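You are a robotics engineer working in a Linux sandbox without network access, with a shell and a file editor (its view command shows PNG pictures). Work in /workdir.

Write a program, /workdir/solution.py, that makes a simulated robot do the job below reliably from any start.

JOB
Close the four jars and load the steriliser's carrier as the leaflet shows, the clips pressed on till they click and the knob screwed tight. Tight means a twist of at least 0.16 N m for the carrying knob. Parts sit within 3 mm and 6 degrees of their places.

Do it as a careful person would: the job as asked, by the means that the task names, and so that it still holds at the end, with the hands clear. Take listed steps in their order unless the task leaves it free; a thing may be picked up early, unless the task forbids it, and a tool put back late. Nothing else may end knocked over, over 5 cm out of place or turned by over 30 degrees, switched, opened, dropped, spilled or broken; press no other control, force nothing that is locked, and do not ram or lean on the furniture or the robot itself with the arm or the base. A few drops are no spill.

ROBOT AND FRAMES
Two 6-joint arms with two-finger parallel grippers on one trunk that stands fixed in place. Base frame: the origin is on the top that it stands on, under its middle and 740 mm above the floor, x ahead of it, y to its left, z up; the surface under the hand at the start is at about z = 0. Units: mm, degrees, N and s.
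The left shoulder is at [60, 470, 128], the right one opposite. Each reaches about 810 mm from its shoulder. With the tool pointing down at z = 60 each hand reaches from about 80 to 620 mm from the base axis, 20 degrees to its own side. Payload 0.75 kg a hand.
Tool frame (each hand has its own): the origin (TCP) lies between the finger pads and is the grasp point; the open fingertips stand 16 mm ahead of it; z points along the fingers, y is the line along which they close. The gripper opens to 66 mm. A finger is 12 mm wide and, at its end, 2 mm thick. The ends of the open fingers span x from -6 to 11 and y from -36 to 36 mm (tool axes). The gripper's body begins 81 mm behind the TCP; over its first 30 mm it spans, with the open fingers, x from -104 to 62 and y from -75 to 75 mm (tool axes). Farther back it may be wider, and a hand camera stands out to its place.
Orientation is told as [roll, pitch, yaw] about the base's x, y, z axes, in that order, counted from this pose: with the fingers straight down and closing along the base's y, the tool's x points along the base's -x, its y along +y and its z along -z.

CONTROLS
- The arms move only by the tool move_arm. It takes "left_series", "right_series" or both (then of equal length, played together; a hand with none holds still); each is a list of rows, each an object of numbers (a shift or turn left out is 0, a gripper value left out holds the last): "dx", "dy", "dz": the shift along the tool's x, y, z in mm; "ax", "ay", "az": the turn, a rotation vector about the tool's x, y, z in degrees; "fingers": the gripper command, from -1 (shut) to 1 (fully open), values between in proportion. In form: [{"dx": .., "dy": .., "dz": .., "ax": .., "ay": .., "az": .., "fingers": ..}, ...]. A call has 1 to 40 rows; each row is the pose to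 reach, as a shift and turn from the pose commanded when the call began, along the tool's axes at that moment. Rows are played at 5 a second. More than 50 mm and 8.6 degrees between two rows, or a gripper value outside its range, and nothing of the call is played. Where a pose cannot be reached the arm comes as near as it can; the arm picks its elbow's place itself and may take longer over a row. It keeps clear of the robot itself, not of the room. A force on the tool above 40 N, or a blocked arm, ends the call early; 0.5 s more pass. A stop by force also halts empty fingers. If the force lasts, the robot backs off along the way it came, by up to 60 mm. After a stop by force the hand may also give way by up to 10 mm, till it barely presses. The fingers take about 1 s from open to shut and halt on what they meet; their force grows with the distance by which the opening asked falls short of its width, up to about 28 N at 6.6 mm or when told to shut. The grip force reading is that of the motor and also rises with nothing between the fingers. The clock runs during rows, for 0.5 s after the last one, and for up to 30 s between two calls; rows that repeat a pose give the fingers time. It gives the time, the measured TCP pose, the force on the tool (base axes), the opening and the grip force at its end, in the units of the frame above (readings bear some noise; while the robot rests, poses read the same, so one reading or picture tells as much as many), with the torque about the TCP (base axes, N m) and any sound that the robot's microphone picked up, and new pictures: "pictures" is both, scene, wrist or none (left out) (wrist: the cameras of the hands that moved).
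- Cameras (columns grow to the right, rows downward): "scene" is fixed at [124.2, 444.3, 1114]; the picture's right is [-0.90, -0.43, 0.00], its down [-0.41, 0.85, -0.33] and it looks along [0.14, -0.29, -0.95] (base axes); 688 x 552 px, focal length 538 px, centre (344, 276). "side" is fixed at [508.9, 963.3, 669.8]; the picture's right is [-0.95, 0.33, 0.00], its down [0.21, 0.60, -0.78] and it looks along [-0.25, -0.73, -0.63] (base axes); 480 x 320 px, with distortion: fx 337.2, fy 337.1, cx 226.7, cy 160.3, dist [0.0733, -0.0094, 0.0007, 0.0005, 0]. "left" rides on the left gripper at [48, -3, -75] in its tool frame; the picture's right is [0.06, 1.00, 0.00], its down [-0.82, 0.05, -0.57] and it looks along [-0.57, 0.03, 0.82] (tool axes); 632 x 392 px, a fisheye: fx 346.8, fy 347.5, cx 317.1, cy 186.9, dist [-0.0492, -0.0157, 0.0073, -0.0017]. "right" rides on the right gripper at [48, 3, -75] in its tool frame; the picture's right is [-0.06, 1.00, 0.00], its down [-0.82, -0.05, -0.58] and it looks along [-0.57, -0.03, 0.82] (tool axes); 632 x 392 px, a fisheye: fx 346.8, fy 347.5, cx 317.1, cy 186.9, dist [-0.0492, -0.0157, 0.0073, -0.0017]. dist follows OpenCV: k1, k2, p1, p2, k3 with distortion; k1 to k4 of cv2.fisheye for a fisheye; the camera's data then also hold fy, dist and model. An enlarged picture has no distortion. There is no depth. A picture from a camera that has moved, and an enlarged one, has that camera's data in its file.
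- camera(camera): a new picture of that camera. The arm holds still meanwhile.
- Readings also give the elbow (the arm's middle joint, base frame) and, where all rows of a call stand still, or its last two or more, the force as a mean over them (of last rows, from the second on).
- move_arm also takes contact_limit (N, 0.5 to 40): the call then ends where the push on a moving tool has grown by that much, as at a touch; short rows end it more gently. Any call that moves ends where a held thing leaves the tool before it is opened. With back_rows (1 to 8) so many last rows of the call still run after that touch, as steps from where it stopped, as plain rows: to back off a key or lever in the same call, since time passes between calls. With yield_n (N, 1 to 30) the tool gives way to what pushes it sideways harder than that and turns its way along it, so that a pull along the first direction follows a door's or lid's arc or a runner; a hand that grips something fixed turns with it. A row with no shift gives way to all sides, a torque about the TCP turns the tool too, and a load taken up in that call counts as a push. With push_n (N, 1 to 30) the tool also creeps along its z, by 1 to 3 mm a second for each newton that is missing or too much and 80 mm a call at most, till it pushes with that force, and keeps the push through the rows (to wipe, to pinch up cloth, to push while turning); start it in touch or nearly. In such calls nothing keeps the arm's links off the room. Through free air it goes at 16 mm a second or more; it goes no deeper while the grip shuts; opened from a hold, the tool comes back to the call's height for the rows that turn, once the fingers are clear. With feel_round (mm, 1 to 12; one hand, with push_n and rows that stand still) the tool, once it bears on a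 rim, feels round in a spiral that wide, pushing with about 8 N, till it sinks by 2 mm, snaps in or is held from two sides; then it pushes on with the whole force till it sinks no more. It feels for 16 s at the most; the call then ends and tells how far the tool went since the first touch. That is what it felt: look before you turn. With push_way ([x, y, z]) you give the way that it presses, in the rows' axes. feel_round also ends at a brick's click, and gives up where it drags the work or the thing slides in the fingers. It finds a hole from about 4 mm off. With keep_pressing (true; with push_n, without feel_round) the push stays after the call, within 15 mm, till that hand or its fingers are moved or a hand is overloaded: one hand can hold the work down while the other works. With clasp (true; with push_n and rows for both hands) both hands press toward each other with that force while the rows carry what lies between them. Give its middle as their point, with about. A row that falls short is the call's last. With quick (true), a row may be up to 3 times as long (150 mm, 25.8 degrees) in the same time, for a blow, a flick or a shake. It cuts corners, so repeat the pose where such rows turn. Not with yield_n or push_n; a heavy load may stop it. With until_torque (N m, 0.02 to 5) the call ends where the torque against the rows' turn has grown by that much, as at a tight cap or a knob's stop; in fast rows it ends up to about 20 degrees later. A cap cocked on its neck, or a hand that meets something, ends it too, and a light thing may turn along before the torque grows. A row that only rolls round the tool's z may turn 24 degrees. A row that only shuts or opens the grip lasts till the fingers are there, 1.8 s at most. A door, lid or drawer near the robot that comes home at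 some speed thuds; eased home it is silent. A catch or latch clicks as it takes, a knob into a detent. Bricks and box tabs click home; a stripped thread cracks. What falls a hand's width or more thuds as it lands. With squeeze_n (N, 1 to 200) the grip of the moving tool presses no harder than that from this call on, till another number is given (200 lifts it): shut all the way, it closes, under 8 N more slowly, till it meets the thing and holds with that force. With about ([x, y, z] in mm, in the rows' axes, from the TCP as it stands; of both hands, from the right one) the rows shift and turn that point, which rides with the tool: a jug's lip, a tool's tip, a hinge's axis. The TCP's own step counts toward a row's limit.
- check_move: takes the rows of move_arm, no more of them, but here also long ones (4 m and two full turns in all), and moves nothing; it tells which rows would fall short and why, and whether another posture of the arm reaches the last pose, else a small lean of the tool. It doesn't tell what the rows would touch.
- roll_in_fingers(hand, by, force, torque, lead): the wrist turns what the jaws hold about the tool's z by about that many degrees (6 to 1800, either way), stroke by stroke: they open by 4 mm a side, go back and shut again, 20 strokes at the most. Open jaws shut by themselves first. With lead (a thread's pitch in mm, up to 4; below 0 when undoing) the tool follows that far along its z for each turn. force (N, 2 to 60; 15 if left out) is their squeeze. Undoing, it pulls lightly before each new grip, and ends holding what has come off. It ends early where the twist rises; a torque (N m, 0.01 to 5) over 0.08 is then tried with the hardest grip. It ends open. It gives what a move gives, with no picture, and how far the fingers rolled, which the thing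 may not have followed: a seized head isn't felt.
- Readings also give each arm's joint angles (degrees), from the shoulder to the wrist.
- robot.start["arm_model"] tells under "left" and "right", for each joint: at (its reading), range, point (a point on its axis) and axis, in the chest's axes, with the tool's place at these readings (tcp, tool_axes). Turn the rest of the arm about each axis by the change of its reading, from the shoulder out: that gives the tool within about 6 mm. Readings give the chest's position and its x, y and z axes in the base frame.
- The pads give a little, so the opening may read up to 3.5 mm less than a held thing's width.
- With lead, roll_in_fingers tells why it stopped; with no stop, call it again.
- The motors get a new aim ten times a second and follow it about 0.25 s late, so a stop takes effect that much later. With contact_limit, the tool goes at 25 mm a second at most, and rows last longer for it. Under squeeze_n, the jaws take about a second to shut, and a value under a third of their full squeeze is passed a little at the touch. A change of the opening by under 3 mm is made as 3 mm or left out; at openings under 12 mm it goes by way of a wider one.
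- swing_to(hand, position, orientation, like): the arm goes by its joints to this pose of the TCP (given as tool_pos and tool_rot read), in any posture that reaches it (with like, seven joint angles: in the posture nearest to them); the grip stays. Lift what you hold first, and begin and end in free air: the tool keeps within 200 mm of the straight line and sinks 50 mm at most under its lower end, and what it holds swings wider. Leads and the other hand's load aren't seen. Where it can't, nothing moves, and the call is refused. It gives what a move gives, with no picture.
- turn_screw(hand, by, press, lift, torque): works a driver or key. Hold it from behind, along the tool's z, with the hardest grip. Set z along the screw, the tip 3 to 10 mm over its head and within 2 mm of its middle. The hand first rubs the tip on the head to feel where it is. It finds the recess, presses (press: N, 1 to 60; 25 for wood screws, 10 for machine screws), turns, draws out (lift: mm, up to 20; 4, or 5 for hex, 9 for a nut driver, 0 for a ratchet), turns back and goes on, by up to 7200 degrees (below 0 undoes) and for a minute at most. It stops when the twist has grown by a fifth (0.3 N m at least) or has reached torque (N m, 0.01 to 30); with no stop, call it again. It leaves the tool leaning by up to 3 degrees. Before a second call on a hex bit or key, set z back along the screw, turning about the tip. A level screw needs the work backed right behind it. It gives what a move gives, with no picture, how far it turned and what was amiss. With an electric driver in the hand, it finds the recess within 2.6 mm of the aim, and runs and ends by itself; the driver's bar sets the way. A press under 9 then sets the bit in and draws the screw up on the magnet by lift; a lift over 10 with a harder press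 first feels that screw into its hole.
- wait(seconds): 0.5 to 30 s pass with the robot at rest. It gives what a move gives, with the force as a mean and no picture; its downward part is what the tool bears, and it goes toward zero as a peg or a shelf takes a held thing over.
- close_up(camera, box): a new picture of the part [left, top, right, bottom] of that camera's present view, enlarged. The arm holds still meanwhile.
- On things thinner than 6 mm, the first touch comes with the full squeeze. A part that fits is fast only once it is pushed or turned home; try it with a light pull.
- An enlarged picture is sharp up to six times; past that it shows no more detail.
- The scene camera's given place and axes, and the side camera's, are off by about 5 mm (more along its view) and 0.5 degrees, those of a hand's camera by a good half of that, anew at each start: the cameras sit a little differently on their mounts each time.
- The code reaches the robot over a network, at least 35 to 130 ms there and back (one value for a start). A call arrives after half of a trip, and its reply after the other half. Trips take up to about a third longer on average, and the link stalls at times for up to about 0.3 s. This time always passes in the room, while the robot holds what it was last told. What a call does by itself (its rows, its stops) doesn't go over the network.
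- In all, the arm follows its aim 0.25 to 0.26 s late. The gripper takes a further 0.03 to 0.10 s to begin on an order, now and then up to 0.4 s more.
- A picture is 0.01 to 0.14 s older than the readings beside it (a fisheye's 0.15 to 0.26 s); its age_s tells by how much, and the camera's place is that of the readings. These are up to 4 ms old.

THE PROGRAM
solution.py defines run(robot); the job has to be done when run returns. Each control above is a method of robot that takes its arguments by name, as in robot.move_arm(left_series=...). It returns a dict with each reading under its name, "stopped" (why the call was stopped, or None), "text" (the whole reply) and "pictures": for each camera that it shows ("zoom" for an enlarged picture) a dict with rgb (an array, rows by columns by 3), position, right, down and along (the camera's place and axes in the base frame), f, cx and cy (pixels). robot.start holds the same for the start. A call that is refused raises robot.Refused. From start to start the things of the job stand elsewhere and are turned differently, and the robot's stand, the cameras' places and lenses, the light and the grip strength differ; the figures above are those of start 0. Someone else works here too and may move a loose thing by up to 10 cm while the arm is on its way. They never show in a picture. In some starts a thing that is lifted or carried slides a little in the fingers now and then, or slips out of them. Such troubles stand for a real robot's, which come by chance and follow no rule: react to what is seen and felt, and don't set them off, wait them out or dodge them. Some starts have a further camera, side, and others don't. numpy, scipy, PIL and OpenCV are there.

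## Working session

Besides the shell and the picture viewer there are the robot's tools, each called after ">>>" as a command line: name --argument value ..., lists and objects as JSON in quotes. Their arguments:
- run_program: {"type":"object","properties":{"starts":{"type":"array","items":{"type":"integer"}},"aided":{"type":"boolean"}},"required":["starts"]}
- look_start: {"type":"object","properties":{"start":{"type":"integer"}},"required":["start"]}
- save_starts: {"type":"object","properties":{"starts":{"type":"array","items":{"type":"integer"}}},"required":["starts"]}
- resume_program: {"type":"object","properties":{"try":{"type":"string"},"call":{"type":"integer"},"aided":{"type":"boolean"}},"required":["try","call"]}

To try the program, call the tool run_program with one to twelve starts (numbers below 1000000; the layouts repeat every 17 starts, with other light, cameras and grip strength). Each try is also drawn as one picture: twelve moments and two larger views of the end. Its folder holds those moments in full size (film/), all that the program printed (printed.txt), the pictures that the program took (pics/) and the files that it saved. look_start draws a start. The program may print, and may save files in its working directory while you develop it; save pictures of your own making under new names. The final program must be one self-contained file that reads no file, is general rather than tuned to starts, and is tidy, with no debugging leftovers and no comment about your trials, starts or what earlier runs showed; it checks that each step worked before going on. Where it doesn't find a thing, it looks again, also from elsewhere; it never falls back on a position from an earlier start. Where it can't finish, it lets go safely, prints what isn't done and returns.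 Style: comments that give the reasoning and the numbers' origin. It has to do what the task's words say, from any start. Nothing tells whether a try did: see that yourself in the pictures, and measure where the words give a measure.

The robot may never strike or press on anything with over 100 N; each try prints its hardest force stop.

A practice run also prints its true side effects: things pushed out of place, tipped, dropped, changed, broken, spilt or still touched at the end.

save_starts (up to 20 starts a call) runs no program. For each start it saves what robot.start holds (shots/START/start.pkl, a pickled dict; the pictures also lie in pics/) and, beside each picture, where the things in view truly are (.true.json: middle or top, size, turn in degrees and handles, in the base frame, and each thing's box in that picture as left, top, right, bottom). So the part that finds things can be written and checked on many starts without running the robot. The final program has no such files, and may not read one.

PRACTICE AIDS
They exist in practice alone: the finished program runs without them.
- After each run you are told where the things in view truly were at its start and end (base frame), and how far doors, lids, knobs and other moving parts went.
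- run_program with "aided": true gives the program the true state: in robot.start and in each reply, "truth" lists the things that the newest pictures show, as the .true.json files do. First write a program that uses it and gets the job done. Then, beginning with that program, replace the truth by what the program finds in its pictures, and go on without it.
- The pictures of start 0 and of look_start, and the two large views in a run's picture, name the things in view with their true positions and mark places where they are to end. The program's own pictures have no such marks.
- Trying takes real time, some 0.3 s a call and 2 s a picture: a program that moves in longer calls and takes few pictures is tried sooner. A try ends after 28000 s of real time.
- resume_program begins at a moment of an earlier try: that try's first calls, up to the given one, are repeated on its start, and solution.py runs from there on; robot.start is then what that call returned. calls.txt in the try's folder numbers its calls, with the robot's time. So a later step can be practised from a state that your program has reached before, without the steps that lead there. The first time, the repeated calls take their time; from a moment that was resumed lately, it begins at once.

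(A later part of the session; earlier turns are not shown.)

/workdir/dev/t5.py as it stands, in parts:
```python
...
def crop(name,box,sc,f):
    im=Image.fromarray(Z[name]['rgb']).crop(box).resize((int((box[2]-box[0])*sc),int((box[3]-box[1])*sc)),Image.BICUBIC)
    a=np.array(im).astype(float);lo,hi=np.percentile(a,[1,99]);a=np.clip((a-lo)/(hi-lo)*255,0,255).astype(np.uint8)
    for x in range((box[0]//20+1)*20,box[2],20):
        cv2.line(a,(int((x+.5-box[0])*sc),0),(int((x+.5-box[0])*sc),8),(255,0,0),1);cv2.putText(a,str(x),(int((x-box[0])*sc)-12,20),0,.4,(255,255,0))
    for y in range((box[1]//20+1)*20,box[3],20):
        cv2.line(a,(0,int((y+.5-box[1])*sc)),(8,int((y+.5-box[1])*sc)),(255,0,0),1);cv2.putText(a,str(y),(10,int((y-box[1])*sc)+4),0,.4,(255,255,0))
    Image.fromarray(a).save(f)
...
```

>>> run_program --starts '[390,391,392,393,394,395,396,397,398,399,400,401]'

```text
start 390: the program ran to its end; ended at 1679 s after 1088 calls; force stops 0; side effects: none; picture: runs/064_start390/film.png
truly, at the start (base frame, mm): jar carrier middle [372.0, 24.0, 74.0], turned -74.0 degrees; cherry jar middle [461.0, 507.0, 41.0], turned -172.0 degrees; rubber seal middle [236.0, -193.0, 18.0], turned -178.0 degrees; glass lid middle [142.0, 43.0, 9.0], turned 118.0 degrees; bean jar middle [447.0, 224.0, 41.0], turned 40.0 degrees; rubber seal middle [238.0, -277.0, 18.0], turned -178.0 degrees; glass lid middle [299.0, 252.0, 9.0], turned 12.0 degrees; mirabelle jar middle [152.0, 335.0, 41.0], turned 40.0 degrees; rubber seal middle [240.0, -361.0, 18.0], turned -178.0 degrees; glass lid middle [127.0, 201.0, 9.0], turned -19.0 degrees; damson jar middle [454.0, 400.0, 41.0], turned 60.0 degrees; rubber seal middle [242.0, -445.0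, 18.0], turned -178.0 degrees; glass lid middle [342.0, 365.0, 9.0], turned -32.0 degrees; preserving thermometer middle [576.0, -114.0, 98.0], turned -130.0 degrees; spring clip middle [23.0, -301.0, 7.0], turned -40.0 degrees; spring clip middle [551.0, -239.0, 7.0], turned 67.0 degrees
truly, at the end (base frame, mm): jar carrier middle [371.0, 24.0, 74.0], turned -74.0 degrees; cherry jar middle [404.0, 82.0, 53.0], turned 102.0 degrees; rubber seal middle [343.0, -30.0, 92.0], turned 61.0 degrees; glass lid middle [340.0, -34.0, 95.0], turned 103.0 degrees; bean jar middle [430.0, -9.0, 53.0], turned 177.0 degrees; rubber seal middle [434.0, -11.0, 92.0], turned -28.0 degrees; glass lid middle [315.0, 56.0, 95.0], turned -1.0 degrees; mirabelle jar middle [315.0, 56.0, 53.0], turned 27.0 degrees; rubber seal middle [319.0, 54.0, 92.0], turned -28.0 degrees; glass lid middle [430.0, -9.0, 95.0], turned 115.0 degrees; damson jar middle [340.0, -35.0, 53.0], turned 142.0 degrees; rubber seal middle [408.0, 86.0, 92.0], turned 60.0 degrees; glass lid middle [405.0, 81.0, 95.0], turned -106.0 degrees; preserving thermometer middle [457.0, 48.0, 104.0], turned -129.0 degrees; spring clip middle [315.0, 56.0, 99.0], turned 106.0 degrees; spring clip middle [340.0, -35.0, 99.0], turned 108.0 degrees
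The jars are closed and the carrier is loaded.

start 391: the program ran to its end; ended at 1862 s after 1196 calls; force stops 0; side effects: none; picture: runs/064_start391/film.png
truly, at the start (base frame, mm): jar carrier middle [374.0, 45.0, 74.0], turned -92.0 degrees; cherry jar middle [193.0, 301.0, 41.0], turned -99.0 degrees; rubber seal middle [223.0, -137.0, 18.0], turned 178.0 degrees; glass lid middle [552.0, 182.0, 9.0], turned 3.0 degrees; bean jar middle [488.0, 333.0, 41.0], turned 152.0 degrees; rubber seal middle [220.0, -221.0, 18.0], turned 178.0 degrees; glass lid middle [178.0, 41.0, 9.0], turned 155.0 degrees; mirabelle jar middle [474.0, 588.0, 41.0], turned 169.0 degrees; rubber seal middle [217.0, -305.0, 18.0], turned 178.0 degrees; glass lid middle [425.0, 451.0, 9.0], turned 24.0 degrees; damson jar middle [554.0, 74.0, 41.0], turned 128.0 degrees; rubber seal middle [214.0, -389.0, 18.0], turned 178.0 degrees; glass lid middle [209.0, 419.0, 9.0], turned 134.0 degrees; preserving thermometer middle [573.0, -156.0, 98.0], turned -92.0 degrees; spring clip middle [649.0, -237.0, 7.0], turned 86.0 degrees; spring clip middle [551.0, -19.0, 7.0], turned -44.0 degrees
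truly, at the end (base frame, mm): jar carrier middle [374.0, 46.0, 74.0], turned -92.0 degrees; cherry jar middle [422.0, 90.0, 53.0], turned -34.0 degrees; rubber seal middle [427.0, 93.0, 92.0], turned 43.0 degrees; glass lid middle [326.0, 0.0, 95.0], turned -77.0 degrees; bean jar middle [419.0, -4.0, 53.0], turned -44.0 degrees; rubber seal middle [332.0, 90.0, 92.0], turned -47.0 degrees; glass lid middle [418.0, -4.0, 95.0], turned 90.0 degrees; mirabelle jar middle [329.0, 94.0, 53.0], turned 111.0 degrees; rubber seal middle [422.0, -8.0, 92.0], turned -44.0 degrees; glass lid middle [329.0, 93.0, 95.0], turned -22.0 degrees; damson jar middle [327.0, 0.0, 53.0], turned 168.0 degrees; rubber seal middle [330.0, 3.0, 92.0], turned 42.0 degrees; glass lid middle [423.0, 89.0, 95.0], turned 119.0 degrees; preserving thermometer middle [463.0, 42.0, 104.0], turned -94.0 degrees; spring clip middle [422.0, 90.0, 99.0], turned -92.0 degrees; spring clip middle [329.0, 94.0, 99.0], turned -92.0 degrees
Trouble: the left hand has met something
The jars are closed and the carrier is loaded.

start 392: the program ran to its end; ended at 1704 s after 1093 calls; force stops 0; side effects: none; picture: runs/064_start392/film.png
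truly, at the start (base frame, mm): jar carrier middle [189.0, 20.0, 74.0], turned 168.0 degrees; cherry jar middle [491.0, 249.0, 41.0], turned 135.0 degrees; rubber seal middle [246.0, -193.0, 18.0], turned 180.0 degrees; glass lid middle [432.0, 152.0, 9.0], turned 85.0 degrees; bean jar middle [441.0, 21.0, 41.0], turned -140.0 degrees; rubber seal middle [246.0, -277.0, 18.0], turned 180.0 degrees; glass lid middle [45.0, 261.0, 9.0], turned -31.0 degrees; mirabelle jar middle [262.0, 522.0, 41.0], turned -23.0 degrees; rubber seal middle [245.0, -361.0, 18.0], turned 180.0 degrees; glass lid middle [184.0, 273.0, 9.0], turned 97.0 degrees; damson jar middle [480.0, 412.0, 41.0], turned 40.0 degrees; rubber seal middle [245.0, -445.0, 18.0], turned 180.0 degrees; glass lid middle [347.0, 314.0, 9.0], turned -41.0 degrees; preserving thermometer middle [568.0, -118.0, 98.0], turned -87.0 degrees; spring clip middle [77.0, -177.0, 7.0], turned -4.0 degrees; spring clip middle [454.0, -484.0, 7.0], turned 175.0 degrees
truly, at the end (base frame, mm): jar carrier middle [189.0, 20.0, 74.0], turned 168.0 degrees; cherry jar middle [224.0, -36.0, 53.0], turned 93.0 degrees; rubber seal middle [156.0, 71.0, 92.0], turned -57.0 degrees; glass lid middle [153.0, 75.0, 95.0], turned 58.0 degrees; bean jar middle [133.0, -16.0, 53.0], turned -112.0 degrees; rubber seal middle [227.0, -40.0, 92.0], turned -57.0 degrees; glass lid middle [224.0, -37.0, 95.0], turned -13.0 degrees; mirabelle jar middle [243.0, 56.0, 53.0], turned -34.0 degrees; rubber seal middle [238.0, 54.0, 92.0], turned -147.0 degrees; glass lid middle [242.0, 56.0, 95.0], turned 40.0 degrees; damson jar middle [153.0, 75.0, 53.0], turned -23.0 degrees; rubber seal middle [128.0, -19.0, 92.0], turned -147.0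 degrees; glass lid middle [133.0, -17.0, 95.0], turned -142.0 degrees; preserving thermometer middle [171.0, -65.0, 104.0], turned 67.0 degrees; spring clip middle [224.0, -36.0, 99.0], turned -13.0 degrees; spring clip middle [153.0, 75.0, 99.0], turned 168.0 degrees
Trouble: the mirabelle jar is not where it was
Trouble: the left arm was stopped: stopped in row 3 (left hand): the held thing left the tool; the commanded pose is now the measured one
Trouble: the lid is not where it was
The jars are closed and the carrier is loaded.

start 393: the program ran to its end; ended at 1547 s after 1000 calls; force stops 0; side effects: none; picture: runs/064_start393/film.png
truly, at the start (base frame, mm): jar carrier middle [395.0, -51.0, 74.0], turned -89.0 degrees; cherry jar middle [403.0, 212.0, 41.0], turned -27.0 degrees; rubber seal middle [283.0, -239.0, 18.0], turned -180.0 degrees; glass lid middle [330.0, 115.0, 9.0], turned 75.0 degrees; bean jar middle [203.0, -9.0, 41.0], turned 116.0 degrees; rubber seal middle [284.0, -323.0, 18.0], turned -180.0 degrees; glass lid middle [172.0, 246.0, 9.0], turned -145.0 degrees; mirabelle jar middle [400.0, 389.0, 41.0], turned -34.0 degrees; rubber seal middle [284.0, -407.0, 18.0], turned -180.0 degrees; glass lid middle [527.0, 275.0, 9.0], turned -50.0 degrees; damson jar middle [267.0, 240.0, 41.0], turned 66.0 degrees; rubber seal middle [285.0, -491.0, 18.0], turned -180.0 degrees; glass lid middle [208.0, 424.0, 9.0], turned 13.0 degrees; preserving thermometer middle [509.0, -226.0, 98.0], turned -105.0 degrees; spring clip middle [581.0, -42.0, 7.0], turned -123.0 degrees; spring clip middle [387.0, -320.0, 7.0], turned 153.0 degrees
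truly, at the end (base frame, mm): jar carrier middle [395.0, -51.0, 74.0], turned -89.0 degrees; cherry jar middle [442.0, -4.0, 53.0], turned -179.0 degrees; rubber seal middle [448.0, -100.0, 92.0], turned -44.0 degrees; glass lid middle [444.0, -95.0, 95.0], turned 92.0 degrees; bean jar middle [444.0, -96.0, 53.0], turned 142.0 degrees; rubber seal middle [355.0, -96.0, 92.0], turned 45.0 degrees; glass lid middle [441.0, -3.0, 95.0], turned 96.0 degrees; mirabelle jar middle [347.0, -6.0, 53.0], turned -30.0 degrees; rubber seal middle [350.0, -9.0, 92.0], turned -43.0 degrees; glass lid middle [347.0, -6.0, 95.0], turned -123.0 degrees; damson jar middle [350.0, -99.0, 53.0], turned -115.0 degrees; rubber seal middle [446.0, -1.0, 92.0], turned 46.0 degrees; glass lid middle [351.0, -100.0, 95.0], turned 178.0 degrees; preserving thermometer middle [483.0, -48.0, 104.0], turned -119.0 degrees; spring clip middle [444.0, -96.0, 99.0], turned -90.0 degrees; spring clip middle [347.0, -6.0, 99.0], turned 92.0 degrees
The jars are closed and the carrier is loaded.

start 394: the program ran to its end; ended at 1791 s after 1107 calls; force stops 1, the hardest at 40 N; side effects: none; picture: runs/064_start394/film.png
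truly, at the start (base frame, mm): jar carrier middle [347.0, 91.0, 74.0], turned -88.0 degrees; cherry jar middle [232.0, 567.0, 41.0], turned 160.0 degrees; rubber seal middle [232.0, -103.0, 18.0], turned 170.0 degrees; glass lid middle [458.0, 374.0, 9.0], turned -13.0 degrees; bean jar middle [138.0, 280.0, 41.0], turned 84.0 degrees; rubber seal middle [218.0, -186.0, 18.0], turned 170.0 degrees; glass lid middle [432.0, 288.0, 9.0], turned -95.0 degrees; mirabelle jar middle [365.0, 589.0, 41.0], turned 24.0 degrees; rubber seal middle [203.0, -269.0, 18.0], turned 170.0 degrees; glass lid middle [309.0, 258.0, 9.0], turned 96.0 degrees; damson jar middle [409.0, 491.0, 41.0], turned 161.0 degrees; rubber seal middle [189.0, -352.0, 18.0], turned 170.0 degrees; glass lid middle [239.0, 391.0, 9.0], turned -2.0 degrees; preserving thermometer middle [491.0, -96.0, 98.0], turned -92.0 degrees; spring clip middle [192.0, 0.0, 7.0], turned -108.0 degrees; spring clip middle [618.0, 1.0, 7.0], turned -87.0 degrees
truly, at the end (base frame, mm): jar carrier middle [347.0, 91.0, 74.0], turned -88.0 degrees; cherry jar middle [393.0, 139.0, 53.0], turned 31.0 degrees; rubber seal middle [397.0, 143.0, 92.0], turned 46.0 degrees; glass lid middle [303.0, 42.0, 95.0], turned -87.0 degrees; bean jar middle [395.0, 47.0, 53.0], turned 94.0 degrees; rubber seal middle [307.0, 46.0, 92.0], turned 47.0 degrees; glass lid middle [393.0, 139.0, 95.0], turned -64.0 degrees; mirabelle jar middle [299.0, 135.0, 53.0], turned -44.0 degrees; rubber seal middle [399.0, 45.0, 92.0], turned -43.0 degrees; glass lid middle [396.0, 48.0, 95.0], turned 81.0 degrees; damson jar middle [303.0, 43.0, 53.0], turned 58.0 degrees; rubber seal middle [303.0, 132.0, 92.0], turned -43.0 degrees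; glass lid middle [299.0, 135.0, 95.0], turned -34.0 degrees; preserving thermometer middle [435.0, 95.0, 104.0], turned 1.0 degrees; spring clip middle [303.0, 43.0, 99.0], turned 91.0 degrees; spring clip middle [393.0, 139.0, 99.0], turned -88.0 degrees
The jars are closed and the carrier is loaded.

start 395: the program ran to its end; ended at 1765 s after 1109 calls; force stops 0; side effects: none; picture: runs/064_start395/film.png
truly, at the start (base frame, mm): jar carrier middle [372.0, 97.0, 74.0], turned -96.0 degrees; cherry jar middle [141.0, 320.0, 41.0], turned -96.0 degrees; rubber seal middle [301.0, -118.0, 18.0], turned -179.0 degrees; glass lid middle [186.0, 31.0, 9.0], turned -58.0 degrees; bean jar middle [453.0, 310.0, 41.0], turned -170.0 degrees; rubber seal middle [302.0, -202.0, 18.0], turned -179.0 degrees; glass lid middle [326.0, 317.0, 9.0], turned -81.0 degrees; mirabelle jar middle [471.0, 407.0, 41.0], turned 145.0 degrees; rubber seal middle [303.0, -286.0, 18.0], turned -179.0 degrees; glass lid middle [222.0, 476.0, 9.0], turned -133.0 degrees; damson jar middle [642.0, -10.0, 41.0], turned -17.0 degrees; rubber seal middle [304.0, -370.0, 18.0], turned -179.0 degrees; glass lid middle [350.0, 433.0, 9.0], turned -136.0 degrees; preserving thermometer middle [610.0, -116.0, 98.0], turned -108.0 degrees; spring clip middle [203.0, -296.0, 7.0], turned 111.0 degrees; spring clip middle [493.0, -152.0, 7.0], turned 17.0 degrees
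truly, at the end (base frame, mm): jar carrier middle [372.0, 97.0, 74.0], turned -96.0 degrees; cherry jar middle [423.0, 138.0, 53.0], turned -41.0 degrees; rubber seal middle [427.0, 141.0, 92.0], turned 38.0 degrees; glass lid middle [331.0, 149.0, 95.0], turned -34.0 degrees; bean jar middle [412.0, 46.0, 53.0], turned 132.0 degrees; rubber seal middle [334.0, 145.0, 92.0], turned -51.0 degrees; glass lid middle [320.0, 57.0, 95.0], turned -149.0 degrees; mirabelle jar middle [331.0, 148.0, 53.0], turned 110.0 degrees; rubber seal middle [415.0, 43.0, 92.0], turned -51.0 degrees; glass lid middle [413.0, 47.0, 95.0], turned -107.0 degrees; damson jar middle [320.0, 57.0, 53.0], turned 173.0 degrees; rubber seal middle [324.0, 60.0, 92.0], turned 38.0 degrees; glass lid middle [423.0, 137.0, 95.0], turned -127.0 degrees; preserving thermometer middle [460.0, 87.0, 104.0], turned -68.0 degrees; spring clip middle [423.0, 138.0, 99.0], turned -96.0 degrees; spring clip middle [412.0, 46.0, 99.0], turned -96.0 degrees
Trouble: the clip is not where it was
The jars are closed and the carrier is loaded.

start 396: the program ran to its end; ended at 1789 s after 1150 calls; force stops 0; side effects: none; picture: runs/064_start396/film.png
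truly, at the start (base frame, mm): jar carrier middle [368.0, 65.0, 74.0], turned -84.0 degrees; cherry jar middle [150.0, 674.0, 25.0], turned 165.0 degrees; rubber seal middle [281.0, -137.0, 18.0], turned 179.0 degrees; glass lid middle [620.0, 37.0, 9.0], turned 156.0 degrees; bean jar middle [351.0, 425.0, 41.0], turned -17.0 degrees; rubber seal middle [279.0, -221.0, 18.0], turned 179.0 degrees; glass lid middle [319.0, 269.0, 9.0], turned 84.0 degrees; mirabelle jar middle [422.0, 273.0, 41.0], turned -107.0 degrees; rubber seal middle [278.0, -305.0, 18.0], turned 179.0 degrees; glass lid middle [462.0, 365.0, 9.0], turned 61.0 degrees; damson jar middle [222.0, 353.0, 41.0], turned -132.0 degrees; rubber seal middle [276.0, -389.0, 18.0], turned 179.0 degrees; glass lid middle [461.0, 597.0, 9.0], turned -166.0 degrees; preserving thermometer middle [548.0, -176.0, 98.0], turned -104.0 degrees; spring clip middle [605.0, -64.0, 7.0], turned 58.0 degrees; spring clip middle [412.0, -146.0, 7.0], turned -123.0 degrees
truly, at the end (base frame, mm): jar carrier middle [368.0, 65.0, 74.0], turned -84.0 degrees; cherry jar middle [410.0, 116.0, 53.0], turned 15.0 degrees; rubber seal middle [414.0, 120.0, 92.0], turned 51.0 degrees; glass lid middle [419.0, 25.0, 95.0], turned 72.0 degrees; bean jar middle [419.0, 24.0, 53.0], turned -19.0 degrees; rubber seal middle [328.0, 17.0, 92.0], turned 51.0 degrees; glass lid middle [411.0, 116.0, 95.0], turned 121.0 degrees; mirabelle jar middle [317.0, 106.0, 53.0], turned -137.0 degrees; rubber seal middle [423.0, 22.0, 92.0], turned -38.0 degrees; glass lid middle [325.0, 13.0, 95.0], turned -8.0 degrees; damson jar middle [326.0, 13.0, 53.0], turned 159.0 degrees; rubber seal middle [322.0, 103.0, 92.0], turned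 -39.0 degrees; glass lid middle [318.0, 106.0, 95.0], turned 125.0 degrees; preserving thermometer middle [456.0, 74.0, 104.0], turned -38.0 degrees; spring clip middle [317.0, 106.0, 99.0], turned 95.0 degrees; spring clip middle [326.0, 13.0, 99.0], turned 96.0 degrees
The jars are closed and the carrier is loaded.

start 397: the program ran to its end; ended at 1601 s after 1042 calls; force stops 0; side effects: none; picture: runs/064_start397/film.png
truly, at the start (base frame, mm): jar carrier middle [345.0, 53.0, 74.0], turned -91.0 degrees; cherry jar middle [299.0, 354.0, 41.0], turned -152.0 degrees; rubber seal middle [213.0, -152.0, 18.0], turned 179.0 degrees; glass lid middle [371.0, 255.0, 9.0], turned -108.0 degrees; bean jar middle [549.0, 51.0, 41.0], turned -37.0 degrees; rubber seal middle [211.0, -236.0, 18.0], turned 179.0 degrees; glass lid middle [57.0, 232.0, 9.0], turned 67.0 degrees; mirabelle jar middle [440.0, 542.0, 41.0], turned 118.0 degrees; rubber seal middle [209.0, -320.0, 18.0], turned 179.0 degrees; glass lid middle [397.0, 444.0, 9.0], turned 46.0 degrees; damson jar middle [174.0, 166.0, 41.0], turned 165.0 degrees; rubber seal middle [207.0, -404.0, 18.0], turned 179.0 degrees; glass lid middle [303.0, 503.0, 9.0], turned -166.0 degrees; preserving thermometer middle [591.0, -75.0, 98.0], turned -104.0 degrees; spring clip middle [165.0, -36.0, 7.0], turned 128.0 degrees; spring clip middle [378.0, -176.0, 7.0], turned 5.0 degrees
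truly, at the end (base frame, mm): jar carrier middle [344.0, 53.0, 74.0], turned -91.0 degrees; cherry jar middle [391.0, 98.0, 53.0], turned -121.0 degrees; rubber seal middle [395.0, 101.0, 92.0], turned 44.0 degrees; glass lid middle [299.0, 100.0, 95.0], turned -124.0 degrees; bean jar middle [391.0, 5.0, 53.0], turned -12.0 degrees; rubber seal middle [302.0, 97.0, 92.0], turned -45.0 degrees; glass lid middle [391.0, 4.0, 95.0], turned -24.0 degrees; mirabelle jar middle [299.0, 101.0, 53.0], turned 61.0 degrees; rubber seal middle [394.0, 0.0, 92.0], turned -45.0 degrees; glass lid middle [297.0, 5.0, 95.0], turned -46.0 degrees; damson jar middle [297.0, 6.0, 53.0], turned 132.0 degrees; rubber seal middle [301.0, 9.0, 92.0], turned 44.0 degrees; glass lid middle [391.0, 98.0, 95.0], turned 178.0 degrees; preserving thermometer middle [431.0, 52.0, 104.0], turned -76.0 degrees; spring clip middle [391.0, 98.0, 99.0], turned -91.0 degrees; spring clip middle [297.0, 6.0, 99.0], turned 90.0 degrees
Trouble: the mirabelle jar is not where it was
The jars are closed and the carrier is loaded.

start 398: the program ran to its end; ended at 1695 s after 1083 calls; force stops 0; side effects: none; picture: runs/064_start398/film.png
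truly, at the start (base frame, mm): jar carrier middle [410.0, 13.0, 74.0], turned -92.0 degrees; cherry jar middle [451.0, 220.0, 41.0], turned -63.0 degrees; rubber seal middle [272.0, -196.0, 18.0], turned 180.0 degrees; glass lid middle [345.0, 290.0, 9.0], turned -140.0 degrees; bean jar middle [441.0, 322.0, 41.0], turned -76.0 degrees; rubber seal middle [272.0, -280.0, 18.0], turned 180.0 degrees; glass lid middle [187.0, 123.0, 9.0], turned -138.0 degrees; mirabelle jar middle [465.0, 499.0, 41.0], turned -134.0 degrees; rubber seal middle [271.0, -364.0, 18.0], turned 180.0 degrees; glass lid middle [207.0, 214.0, 9.0], turned 3.0 degrees; damson jar middle [594.0, 17.0, 41.0], turned 108.0 degrees; rubber seal middle [271.0, -448.0, 18.0], turned 180.0 degrees; glass lid middle [340.0, 182.0, 9.0], turned 79.0 degrees; preserving thermometer middle [618.0, -137.0, 98.0], turned -91.0 degrees; spring clip middle [698.0, -325.0, 7.0], turned -66.0 degrees; spring clip middle [179.0, 20.0, 7.0], turned -126.0 degrees
truly, at the end (base frame, mm): jar carrier middle [407.0, 13.0, 74.0], turned -90.0 degrees; cherry jar middle [454.0, 61.0, 53.0], turned -99.0 degrees; rubber seal middle [364.0, -30.0, 92.0], turned 45.0 degrees; glass lid middle [453.0, 61.0, 95.0], turned -21.0 degrees; bean jar middle [454.0, -33.0, 53.0], turned 86.0 degrees; rubber seal middle [365.0, 56.0, 92.0], turned -45.0 degrees; glass lid middle [455.0, -32.0, 95.0], turned -137.0 degrees; mirabelle jar middle [362.0, 60.0, 53.0], turned 177.0 degrees; rubber seal middle [458.0, -36.0, 92.0], turned -45.0 degrees; glass lid middle [361.0, -34.0, 95.0], turned 139.0 degrees; damson jar middle [361.0, -34.0, 53.0], turned 166.0 degrees; rubber seal middle [458.0, 65.0, 92.0], turned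 44.0 degrees; glass lid middle [362.0, 59.0, 95.0], turned 79.0 degrees; preserving thermometer middle [495.0, 13.0, 104.0], turned -76.0 degrees; spring clip middle [361.0, -34.0, 99.0], turned 89.0 degrees; spring clip middle [454.0, 61.0, 99.0], turned -90.0 degrees
Trouble: the mirabelle jar is not where it was
Trouble: the damson jar is not where it was
The jars are closed and the carrier is loaded.

start 399: the program ran to its end; ended at 1661 s after 1080 calls; force stops 0; side effects: none; picture: runs/064_start399/film.png
truly, at the start (base frame, mm): jar carrier middle [383.0, 57.0, 74.0], turned -91.0 degrees; cherry jar middle [469.0, 519.0, 41.0], turned -87.0 degrees; rubber seal middle [276.0, -128.0, 18.0], turned -175.0 degrees; glass lid middle [412.0, 399.0, 9.0], turned -86.0 degrees; bean jar middle [423.0, 282.0, 41.0], turned 55.0 degrees; rubber seal middle [284.0, -211.0, 18.0], turned -175.0 degrees; glass lid middle [518.0, 291.0, 9.0], turned 82.0 degrees; mirabelle jar middle [449.0, 602.0, 41.0], turned 95.0 degrees; rubber seal middle [292.0, -295.0, 18.0], turned -175.0 degrees; glass lid middle [200.0, 119.0, 9.0], turned 47.0 degrees; damson jar middle [206.0, 286.0, 41.0], turned -2.0 degrees; rubber seal middle [300.0, -379.0, 18.0], turned -175.0 degrees; glass lid middle [317.0, 529.0, 9.0], turned 64.0 degrees; preserving thermometer middle [554.0, -121.0, 98.0], turned -90.0 degrees; spring clip middle [433.0, -124.0, 7.0], turned 35.0 degrees; spring clip middle [154.0, -23.0, 7.0], turned -81.0 degrees
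truly, at the end (base frame, mm): jar carrier middle [382.0, 57.0, 74.0], turned -91.0 degrees; cherry jar middle [429.0, 103.0, 53.0], turned -89.0 degrees; rubber seal middle [339.0, 100.0, 92.0], turned -46.0 degrees; glass lid middle [337.0, 103.0, 95.0], turned -117.0 degrees; bean jar middle [427.0, 10.0, 53.0], turned -48.0 degrees; rubber seal middle [339.0, 15.0, 92.0], turned 45.0 degrees; glass lid middle [429.0, 102.0, 95.0], turned 98.0 degrees; mirabelle jar middle [336.0, 103.0, 53.0], turned 6.0 degrees; rubber seal middle [431.0, 5.0, 92.0], turned -46.0 degrees; glass lid middle [335.0, 11.0, 95.0], turned 17.0 degrees; damson jar middle [335.0, 11.0, 53.0], turned -61.0 degrees; rubber seal middle [433.0, 106.0, 92.0], turned 44.0 degrees; glass lid middle [427.0, 10.0, 95.0], turned 168.0 degrees; preserving thermometer middle [471.0, 56.0, 104.0], turned -4.0 degrees; spring clip middle [335.0, 11.0, 99.0], turned 89.0 degrees; spring clip middle [336.0, 103.0, 99.0], turned 88.0 degrees
Trouble: the lid is not where it was
The jars are closed and the carrier is loaded.

start 400: the program ran to its end; ended at 1795 s after 1149 calls; force stops 0; side effects: none; picture: runs/064_start400/film.png
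truly, at the start (base frame, mm): jar carrier middle [390.0, 50.0, 74.0], turned -90.0 degrees; cherry jar middle [424.0, 514.0, 41.0], turned -162.0 degrees; rubber seal middle [197.0, -13.0, 18.0], turned 176.0 degrees; glass lid middle [312.0, 224.0, 9.0], turned -161.0 degrees; bean jar middle [148.0, 192.0, 41.0], turned -8.0 degrees; rubber seal middle [191.0, -97.0, 18.0], turned 176.0 degrees; glass lid middle [514.0, 219.0, 9.0], turned -99.0 degrees; mirabelle jar middle [518.0, 327.0, 41.0], turned 26.0 degrees; rubber seal middle [186.0, -181.0, 18.0], turned 176.0 degrees; glass lid middle [206.0, 99.0, 9.0], turned -119.0 degrees; damson jar middle [361.0, 337.0, 41.0], turned -62.0 degrees; rubber seal middle [180.0, -265.0, 18.0], turned 176.0 degrees; glass lid middle [526.0, 462.0, 9.0], turned 52.0 degrees; preserving thermometer middle [555.0, -121.0, 98.0], turned -101.0 degrees; spring clip middle [618.0, 49.0, 7.0], turned -179.0 degrees; spring clip middle [644.0, -17.0, 7.0], turned 5.0 degrees
truly, at the end (base frame, mm): jar carrier middle [390.0, 50.0, 74.0], turned -90.0 degrees; cherry jar middle [436.0, 97.0, 53.0], turned 93.0 degrees; rubber seal middle [348.0, 92.0, 92.0], turned -45.0 degrees; glass lid middle [344.0, 2.0, 95.0], turned 157.0 degrees; bean jar middle [435.0, 4.0, 53.0], turned -146.0 degrees; rubber seal middle [440.0, 102.0, 92.0], turned 45.0 degrees; glass lid middle [344.0, 96.0, 95.0], turned -129.0 degrees; mirabelle jar middle [343.0, 97.0, 53.0], turned -18.0 degrees; rubber seal middle [347.0, 6.0, 92.0], turned 45.0 degrees; glass lid middle [435.0, 4.0, 95.0], turned -133.0 degrees; damson jar middle [344.0, 3.0, 53.0], turned -139.0 degrees; rubber seal middle [439.0, 0.0, 92.0], turned -45.0 degrees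; glass lid middle [437.0, 98.0, 95.0], turned 50.0 degrees; preserving thermometer middle [478.0, 51.0, 104.0], turned -99.0 degrees; spring clip middle [436.0, 97.0, 99.0], turned 90.0 degrees; spring clip middle [343.0, 97.0, 99.0], turned 89.0 degrees
Trouble: the clip is not where it was
Trouble: the knob is not where it was
The jars are closed and the carrier is loaded.

start 401: the program ran to its end; ended at 1608 s after 973 calls; force stops 0; side effects: none; picture: runs/064_start401/film.png
truly, at the start (base frame, mm): jar carrier middle [340.0, 0.0, 74.0], turned -90.0 degrees; cherry jar middle [364.0, 402.0, 41.0], turned 56.0 degrees; rubber seal middle [243.0, -190.0, 18.0], turned 178.0 degrees; glass lid middle [162.0, 120.0, 9.0], turned 128.0 degrees; bean jar middle [141.0, 217.0, 41.0], turned 41.0 degrees; rubber seal middle [241.0, -274.0, 18.0], turned 178.0 degrees; glass lid middle [308.0, 555.0, 9.0], turned 176.0 degrees; mirabelle jar middle [479.0, 512.0, 41.0], turned 149.0 degrees; rubber seal middle [238.0, -358.0, 18.0], turned 178.0 degrees; glass lid middle [415.0, 209.0, 9.0], turned -156.0 degrees; damson jar middle [514.0, -41.0, 41.0], turned -107.0 degrees; rubber seal middle [236.0, -442.0, 18.0], turned 178.0 degrees; glass lid middle [162.0, 340.0, 9.0], turned 170.0 degrees; preserving thermometer middle [357.0, -196.0, 98.0], turned -107.0 degrees; spring clip middle [87.0, -129.0, 7.0], turned 161.0 degrees; spring clip middle [410.0, -314.0, 7.0], turned -117.0 degrees
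truly, at the end (base frame, mm): jar carrier middle [340.0, 0.0, 74.0], turned -90.0 degrees; cherry jar middle [387.0, 47.0, 53.0], turned -35.0 degrees; rubber seal middle [392.0, -50.0, 92.0], turned -45.0 degrees; glass lid middle [388.0, -46.0, 95.0], turned 140.0 degrees; bean jar middle [388.0, -47.0, 53.0], turned -110.0 degrees; rubber seal middle [298.0, 45.0, 92.0], turned -43.0 degrees; glass lid middle [294.0, 47.0, 95.0], turned 101.0 degrees; mirabelle jar middle [294.0, 47.0, 53.0], turned 87.0 degrees; rubber seal middle [298.0, -43.0, 92.0], turned 45.0 degrees; glass lid middle [387.0, 46.0, 95.0], turned -127.0 degrees; damson jar middle [294.0, -47.0, 53.0], turned -153.0 degrees; rubber seal middle [390.0, 51.0, 92.0], turned 44.0 degrees; glass lid middle [295.0, -47.0, 95.0], turned -86.0 degrees; preserving thermometer middle [428.0, 0.0, 104.0], turned -121.0 degrees; spring clip middle [388.0, -47.0, 99.0], turned -90.0 degrees; spring clip middle [387.0, 47.0, 99.0], turned -90.0 degrees
The jars are closed and the carrier is loaded.
```

```bash
cd /workdir; cmp solution.py /tmp/final_v3.py && echo same; ls runs/064_start390 runs/064_start390/film; tail -5 runs/064_start390/calls.txt | cut -c1-300; grep -c snap runs/064*/calls.txt; ls runs/064_start390/pics | tail -6; python3 -c "
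from PIL import Image;print(Image.open('runs/064_start390/film.png').size)"
```

```text
same
runs/064_start390:
calls.txt
film
film.png
pics
printed.txt
solution.py

runs/064_start390/film:
00_0s.png
01_56s.png
02_109s.png
03_159s.png
04_261s.png
05_400s.png
06_612s.png
07_795s.png
08_979s.png
09_1144s.png
10_1408s.png
11_1679s.png
1084 1667.3 s close_up
1085 1670.5 s move_arm
1086 1673.7 s move_arm
1087 1676.6 s move_arm
1088 1679.4 s move_arm
runs/064_start390/calls.txt:0
runs/064_start391/calls.txt:0
runs/064_start392/calls.txt:0
runs/064_start393/calls.txt:0
runs/064_start394/calls.txt:0
runs/064_start395/calls.txt:0
runs/064_start396/calls.txt:0
runs/064_start397/calls.txt:0
runs/064_start398/calls.txt:0
runs/064_start399/calls.txt:0
runs/064_start400/calls.txt:0
runs/064_start401/calls.txt:0
965_zoom.json
965_zoom.png
968_zoom.json
968_zoom.png
987_zoom.json
987_zoom.png
(1280, 1000)
```

View /workdir/runs/064_start392/film.png

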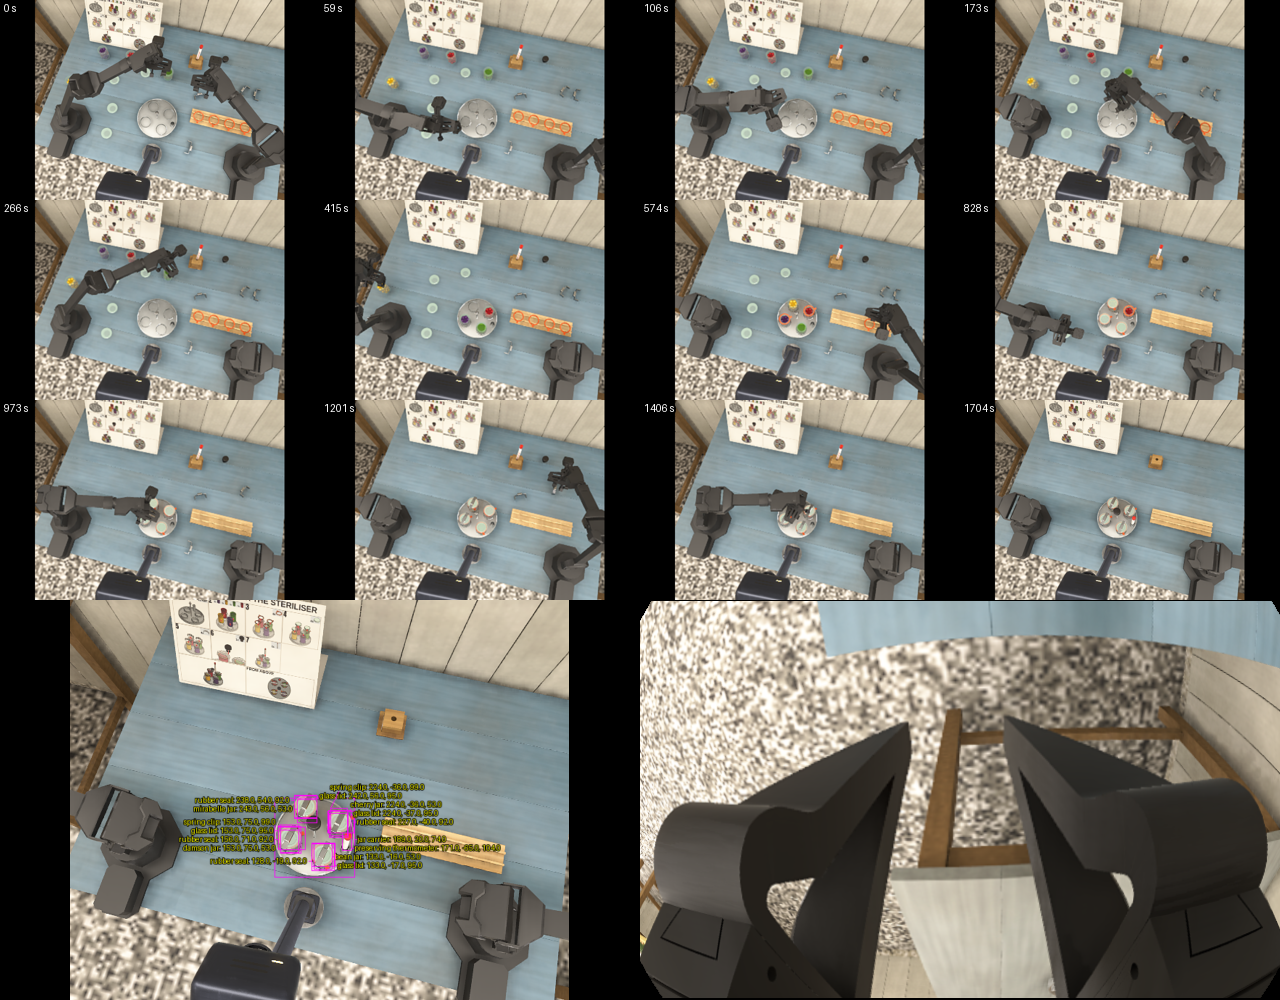

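```bash
cd /workdir && cmp solution.py /tmp/final_v3.py && echo same && wc -l solution.py && ls runs | tail -15 && ls runs/064_start390/film && cat mont.py
```

```text
same
2823 solution.py
063_start387
063_start388
063_start389
064_start390
064_start391
064_start392
064_start393
064_start394
064_start395
064_start396
064_start397
064_start398
064_start399
064_start400
064_start401
00_0s.png
01_56s.png
02_109s.png
03_159s.png
04_261s.png
05_400s.png
06_612s.png
07_795s.png
08_979s.png
09_1144s.png
10_1408s.png
11_1679s.png
import sys
from PIL import Image
out=sys.argv[1]; cols=int(sys.argv[2]); sc=float(sys.argv[3]); fs=sys.argv[4:]
ims=[Image.open(f).convert('RGB') for f in fs]
ims=[i.resize((int(i.width*sc),int(i.height*sc)),Image.LANCZOS) for i in ims]
w=max(i.width for i in ims);h=max(i.height for i in ims)
W=Image.new('RGB',(w*cols,h*((len(ims)+cols-1)//cols)))
for k,i in enumerate(ims): W.paste(i,((k%cols)*w,(k//cols)*h))
W.save(out)
```

```bash
cd /workdir && python3 -c "
from PIL import Image
import glob
for f in sorted(glob.glob('runs/064_start*/film/11_*.png')): print(f, Image.open(f).size)
print(Image.open('runs/064_start390/film.png').size)
" && python3 mont.py /tmp/end064.png 4 0.7 runs/064_start*/film/11_*.png; ls runs/064_start390; for d in runs/064_start*; do echo == $d; cat $d/printed.txt | tail -8; done
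```

```text
runs/064_start390/film/11_1679s.png (640, 400)
runs/064_start391/film/11_1862s.png (640, 400)
runs/064_start392/film/11_1704s.png (640, 400)
runs/064_start393/film/11_1547s.png (640, 400)
runs/064_start394/film/11_1791s.png (640, 400)
runs/064_start395/film/11_1765s.png (640, 400)
runs/064_start396/film/11_1789s.png (640, 400)
runs/064_start397/film/11_1601s.png (640, 400)
runs/064_start398/film/11_1695s.png (640, 400)
runs/064_start399/film/11_1661s.png (640, 400)
runs/064_start400/film/11_1795s.png (640, 400)
runs/064_start401/film/11_1608s.png (640, 400)
(1280, 1000)
calls.txt
film
film.png
pics
printed.txt
solution.py
== runs/064_start390
The jars are closed and the carrier is loaded.
== runs/064_start391
Trouble: the left hand has met something
The jars are closed and the carrier is loaded.
== runs/064_start392
Trouble: the mirabelle jar is not where it was
Trouble: the left arm was stopped: stopped in row 3 (left hand): the held thing left the tool; the commanded pose is now the measured one
Trouble: the lid is not where it was
The jars are closed and the carrier is loaded.
== runs/064_start393
The jars are closed and the carrier is loaded.
== runs/064_start394
The jars are closed and the carrier is loaded.
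== runs/064_start395
Trouble: the clip is not where it was
The jars are closed and the carrier is loaded.
== runs/064_start396
The jars are closed and the carrier is loaded.
== runs/064_start397
Trouble: the mirabelle jar is not where it was
The jars are closed and the carrier is loaded.
== runs/064_start398
Trouble: the mirabelle jar is not where it was
Trouble: the damson jar is not where it was
The jars are closed and the carrier is loaded.
== runs/064_start399
Trouble: the lid is not where it was
The jars are closed and the carrier is loaded.
== runs/064_start400
Trouble: the clip is not where it was
Trouble: the knob is not where it was
The jars are closed and the carrier is loaded.
== runs/064_start401
The jars are closed and the carrier is loaded.
```

View /tmp/end064.png

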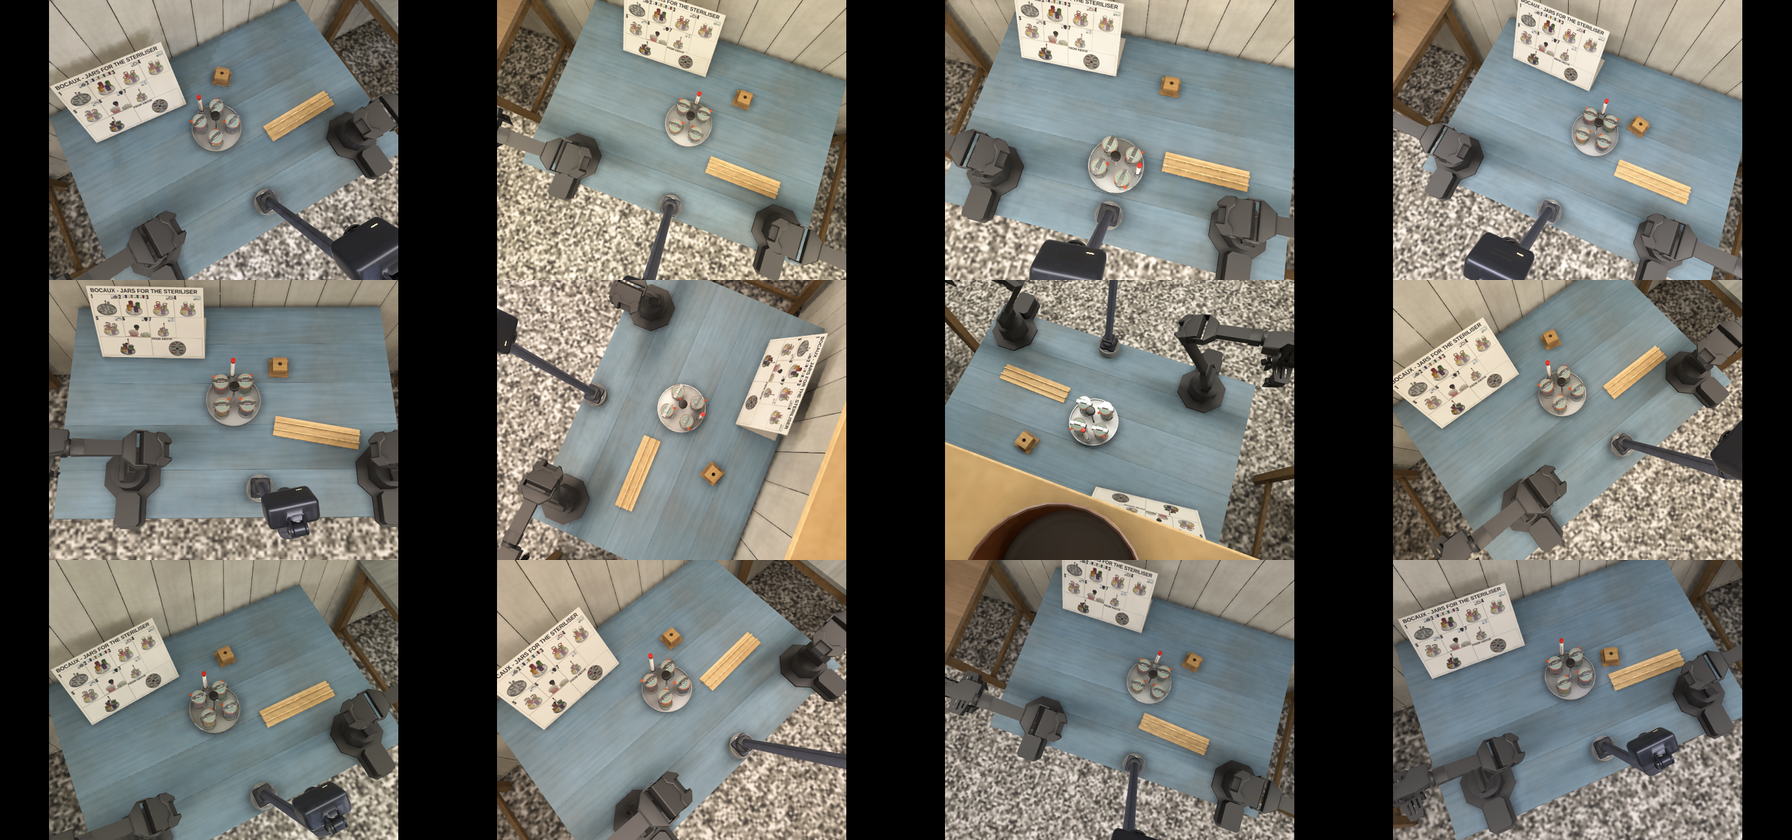

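```bash
cd /workdir && for d in runs/064_start*; do cmp -s $d/solution.py solution.py && echo -n "same " || echo -n "DIFF "; done; echo; ls runs/064_start390/pics | tail -8; python3 - <<'E'
from PIL import Image
import glob
cs=[(216,124),(689,120),(1116,164),(1596,130),(233,396),(682,408),(1093,420),(1561,392),(214,705),(666,685),(1150,678),(1570,673)]
fs=sorted(glob.glob('runs/064_start*/film/11_*.png'))
W=Image.new('RGB',(4*440,3*440))
for k,(f,(x,y)) in enumerate(zip(fs,cs)):
    x=(x-(k%4)*448)/0.7; y=(y-(k//4)*280)/0.7
    im=Image.open(f).convert('RGB').crop((int(x-52),int(y-56),int(x+52),int(y+48))).resize((440,440),Image.LANCZOS)
    W.paste(im,((k%4)*440,(k//4)*440))
W.save('/tmp/end064z.png')
E
```

```text
same same same same same same same same same same same same 
962_zoom.json
962_zoom.png
965_zoom.json
965_zoom.png
968_zoom.json
968_zoom.png
987_zoom.json
987_zoom.png
```

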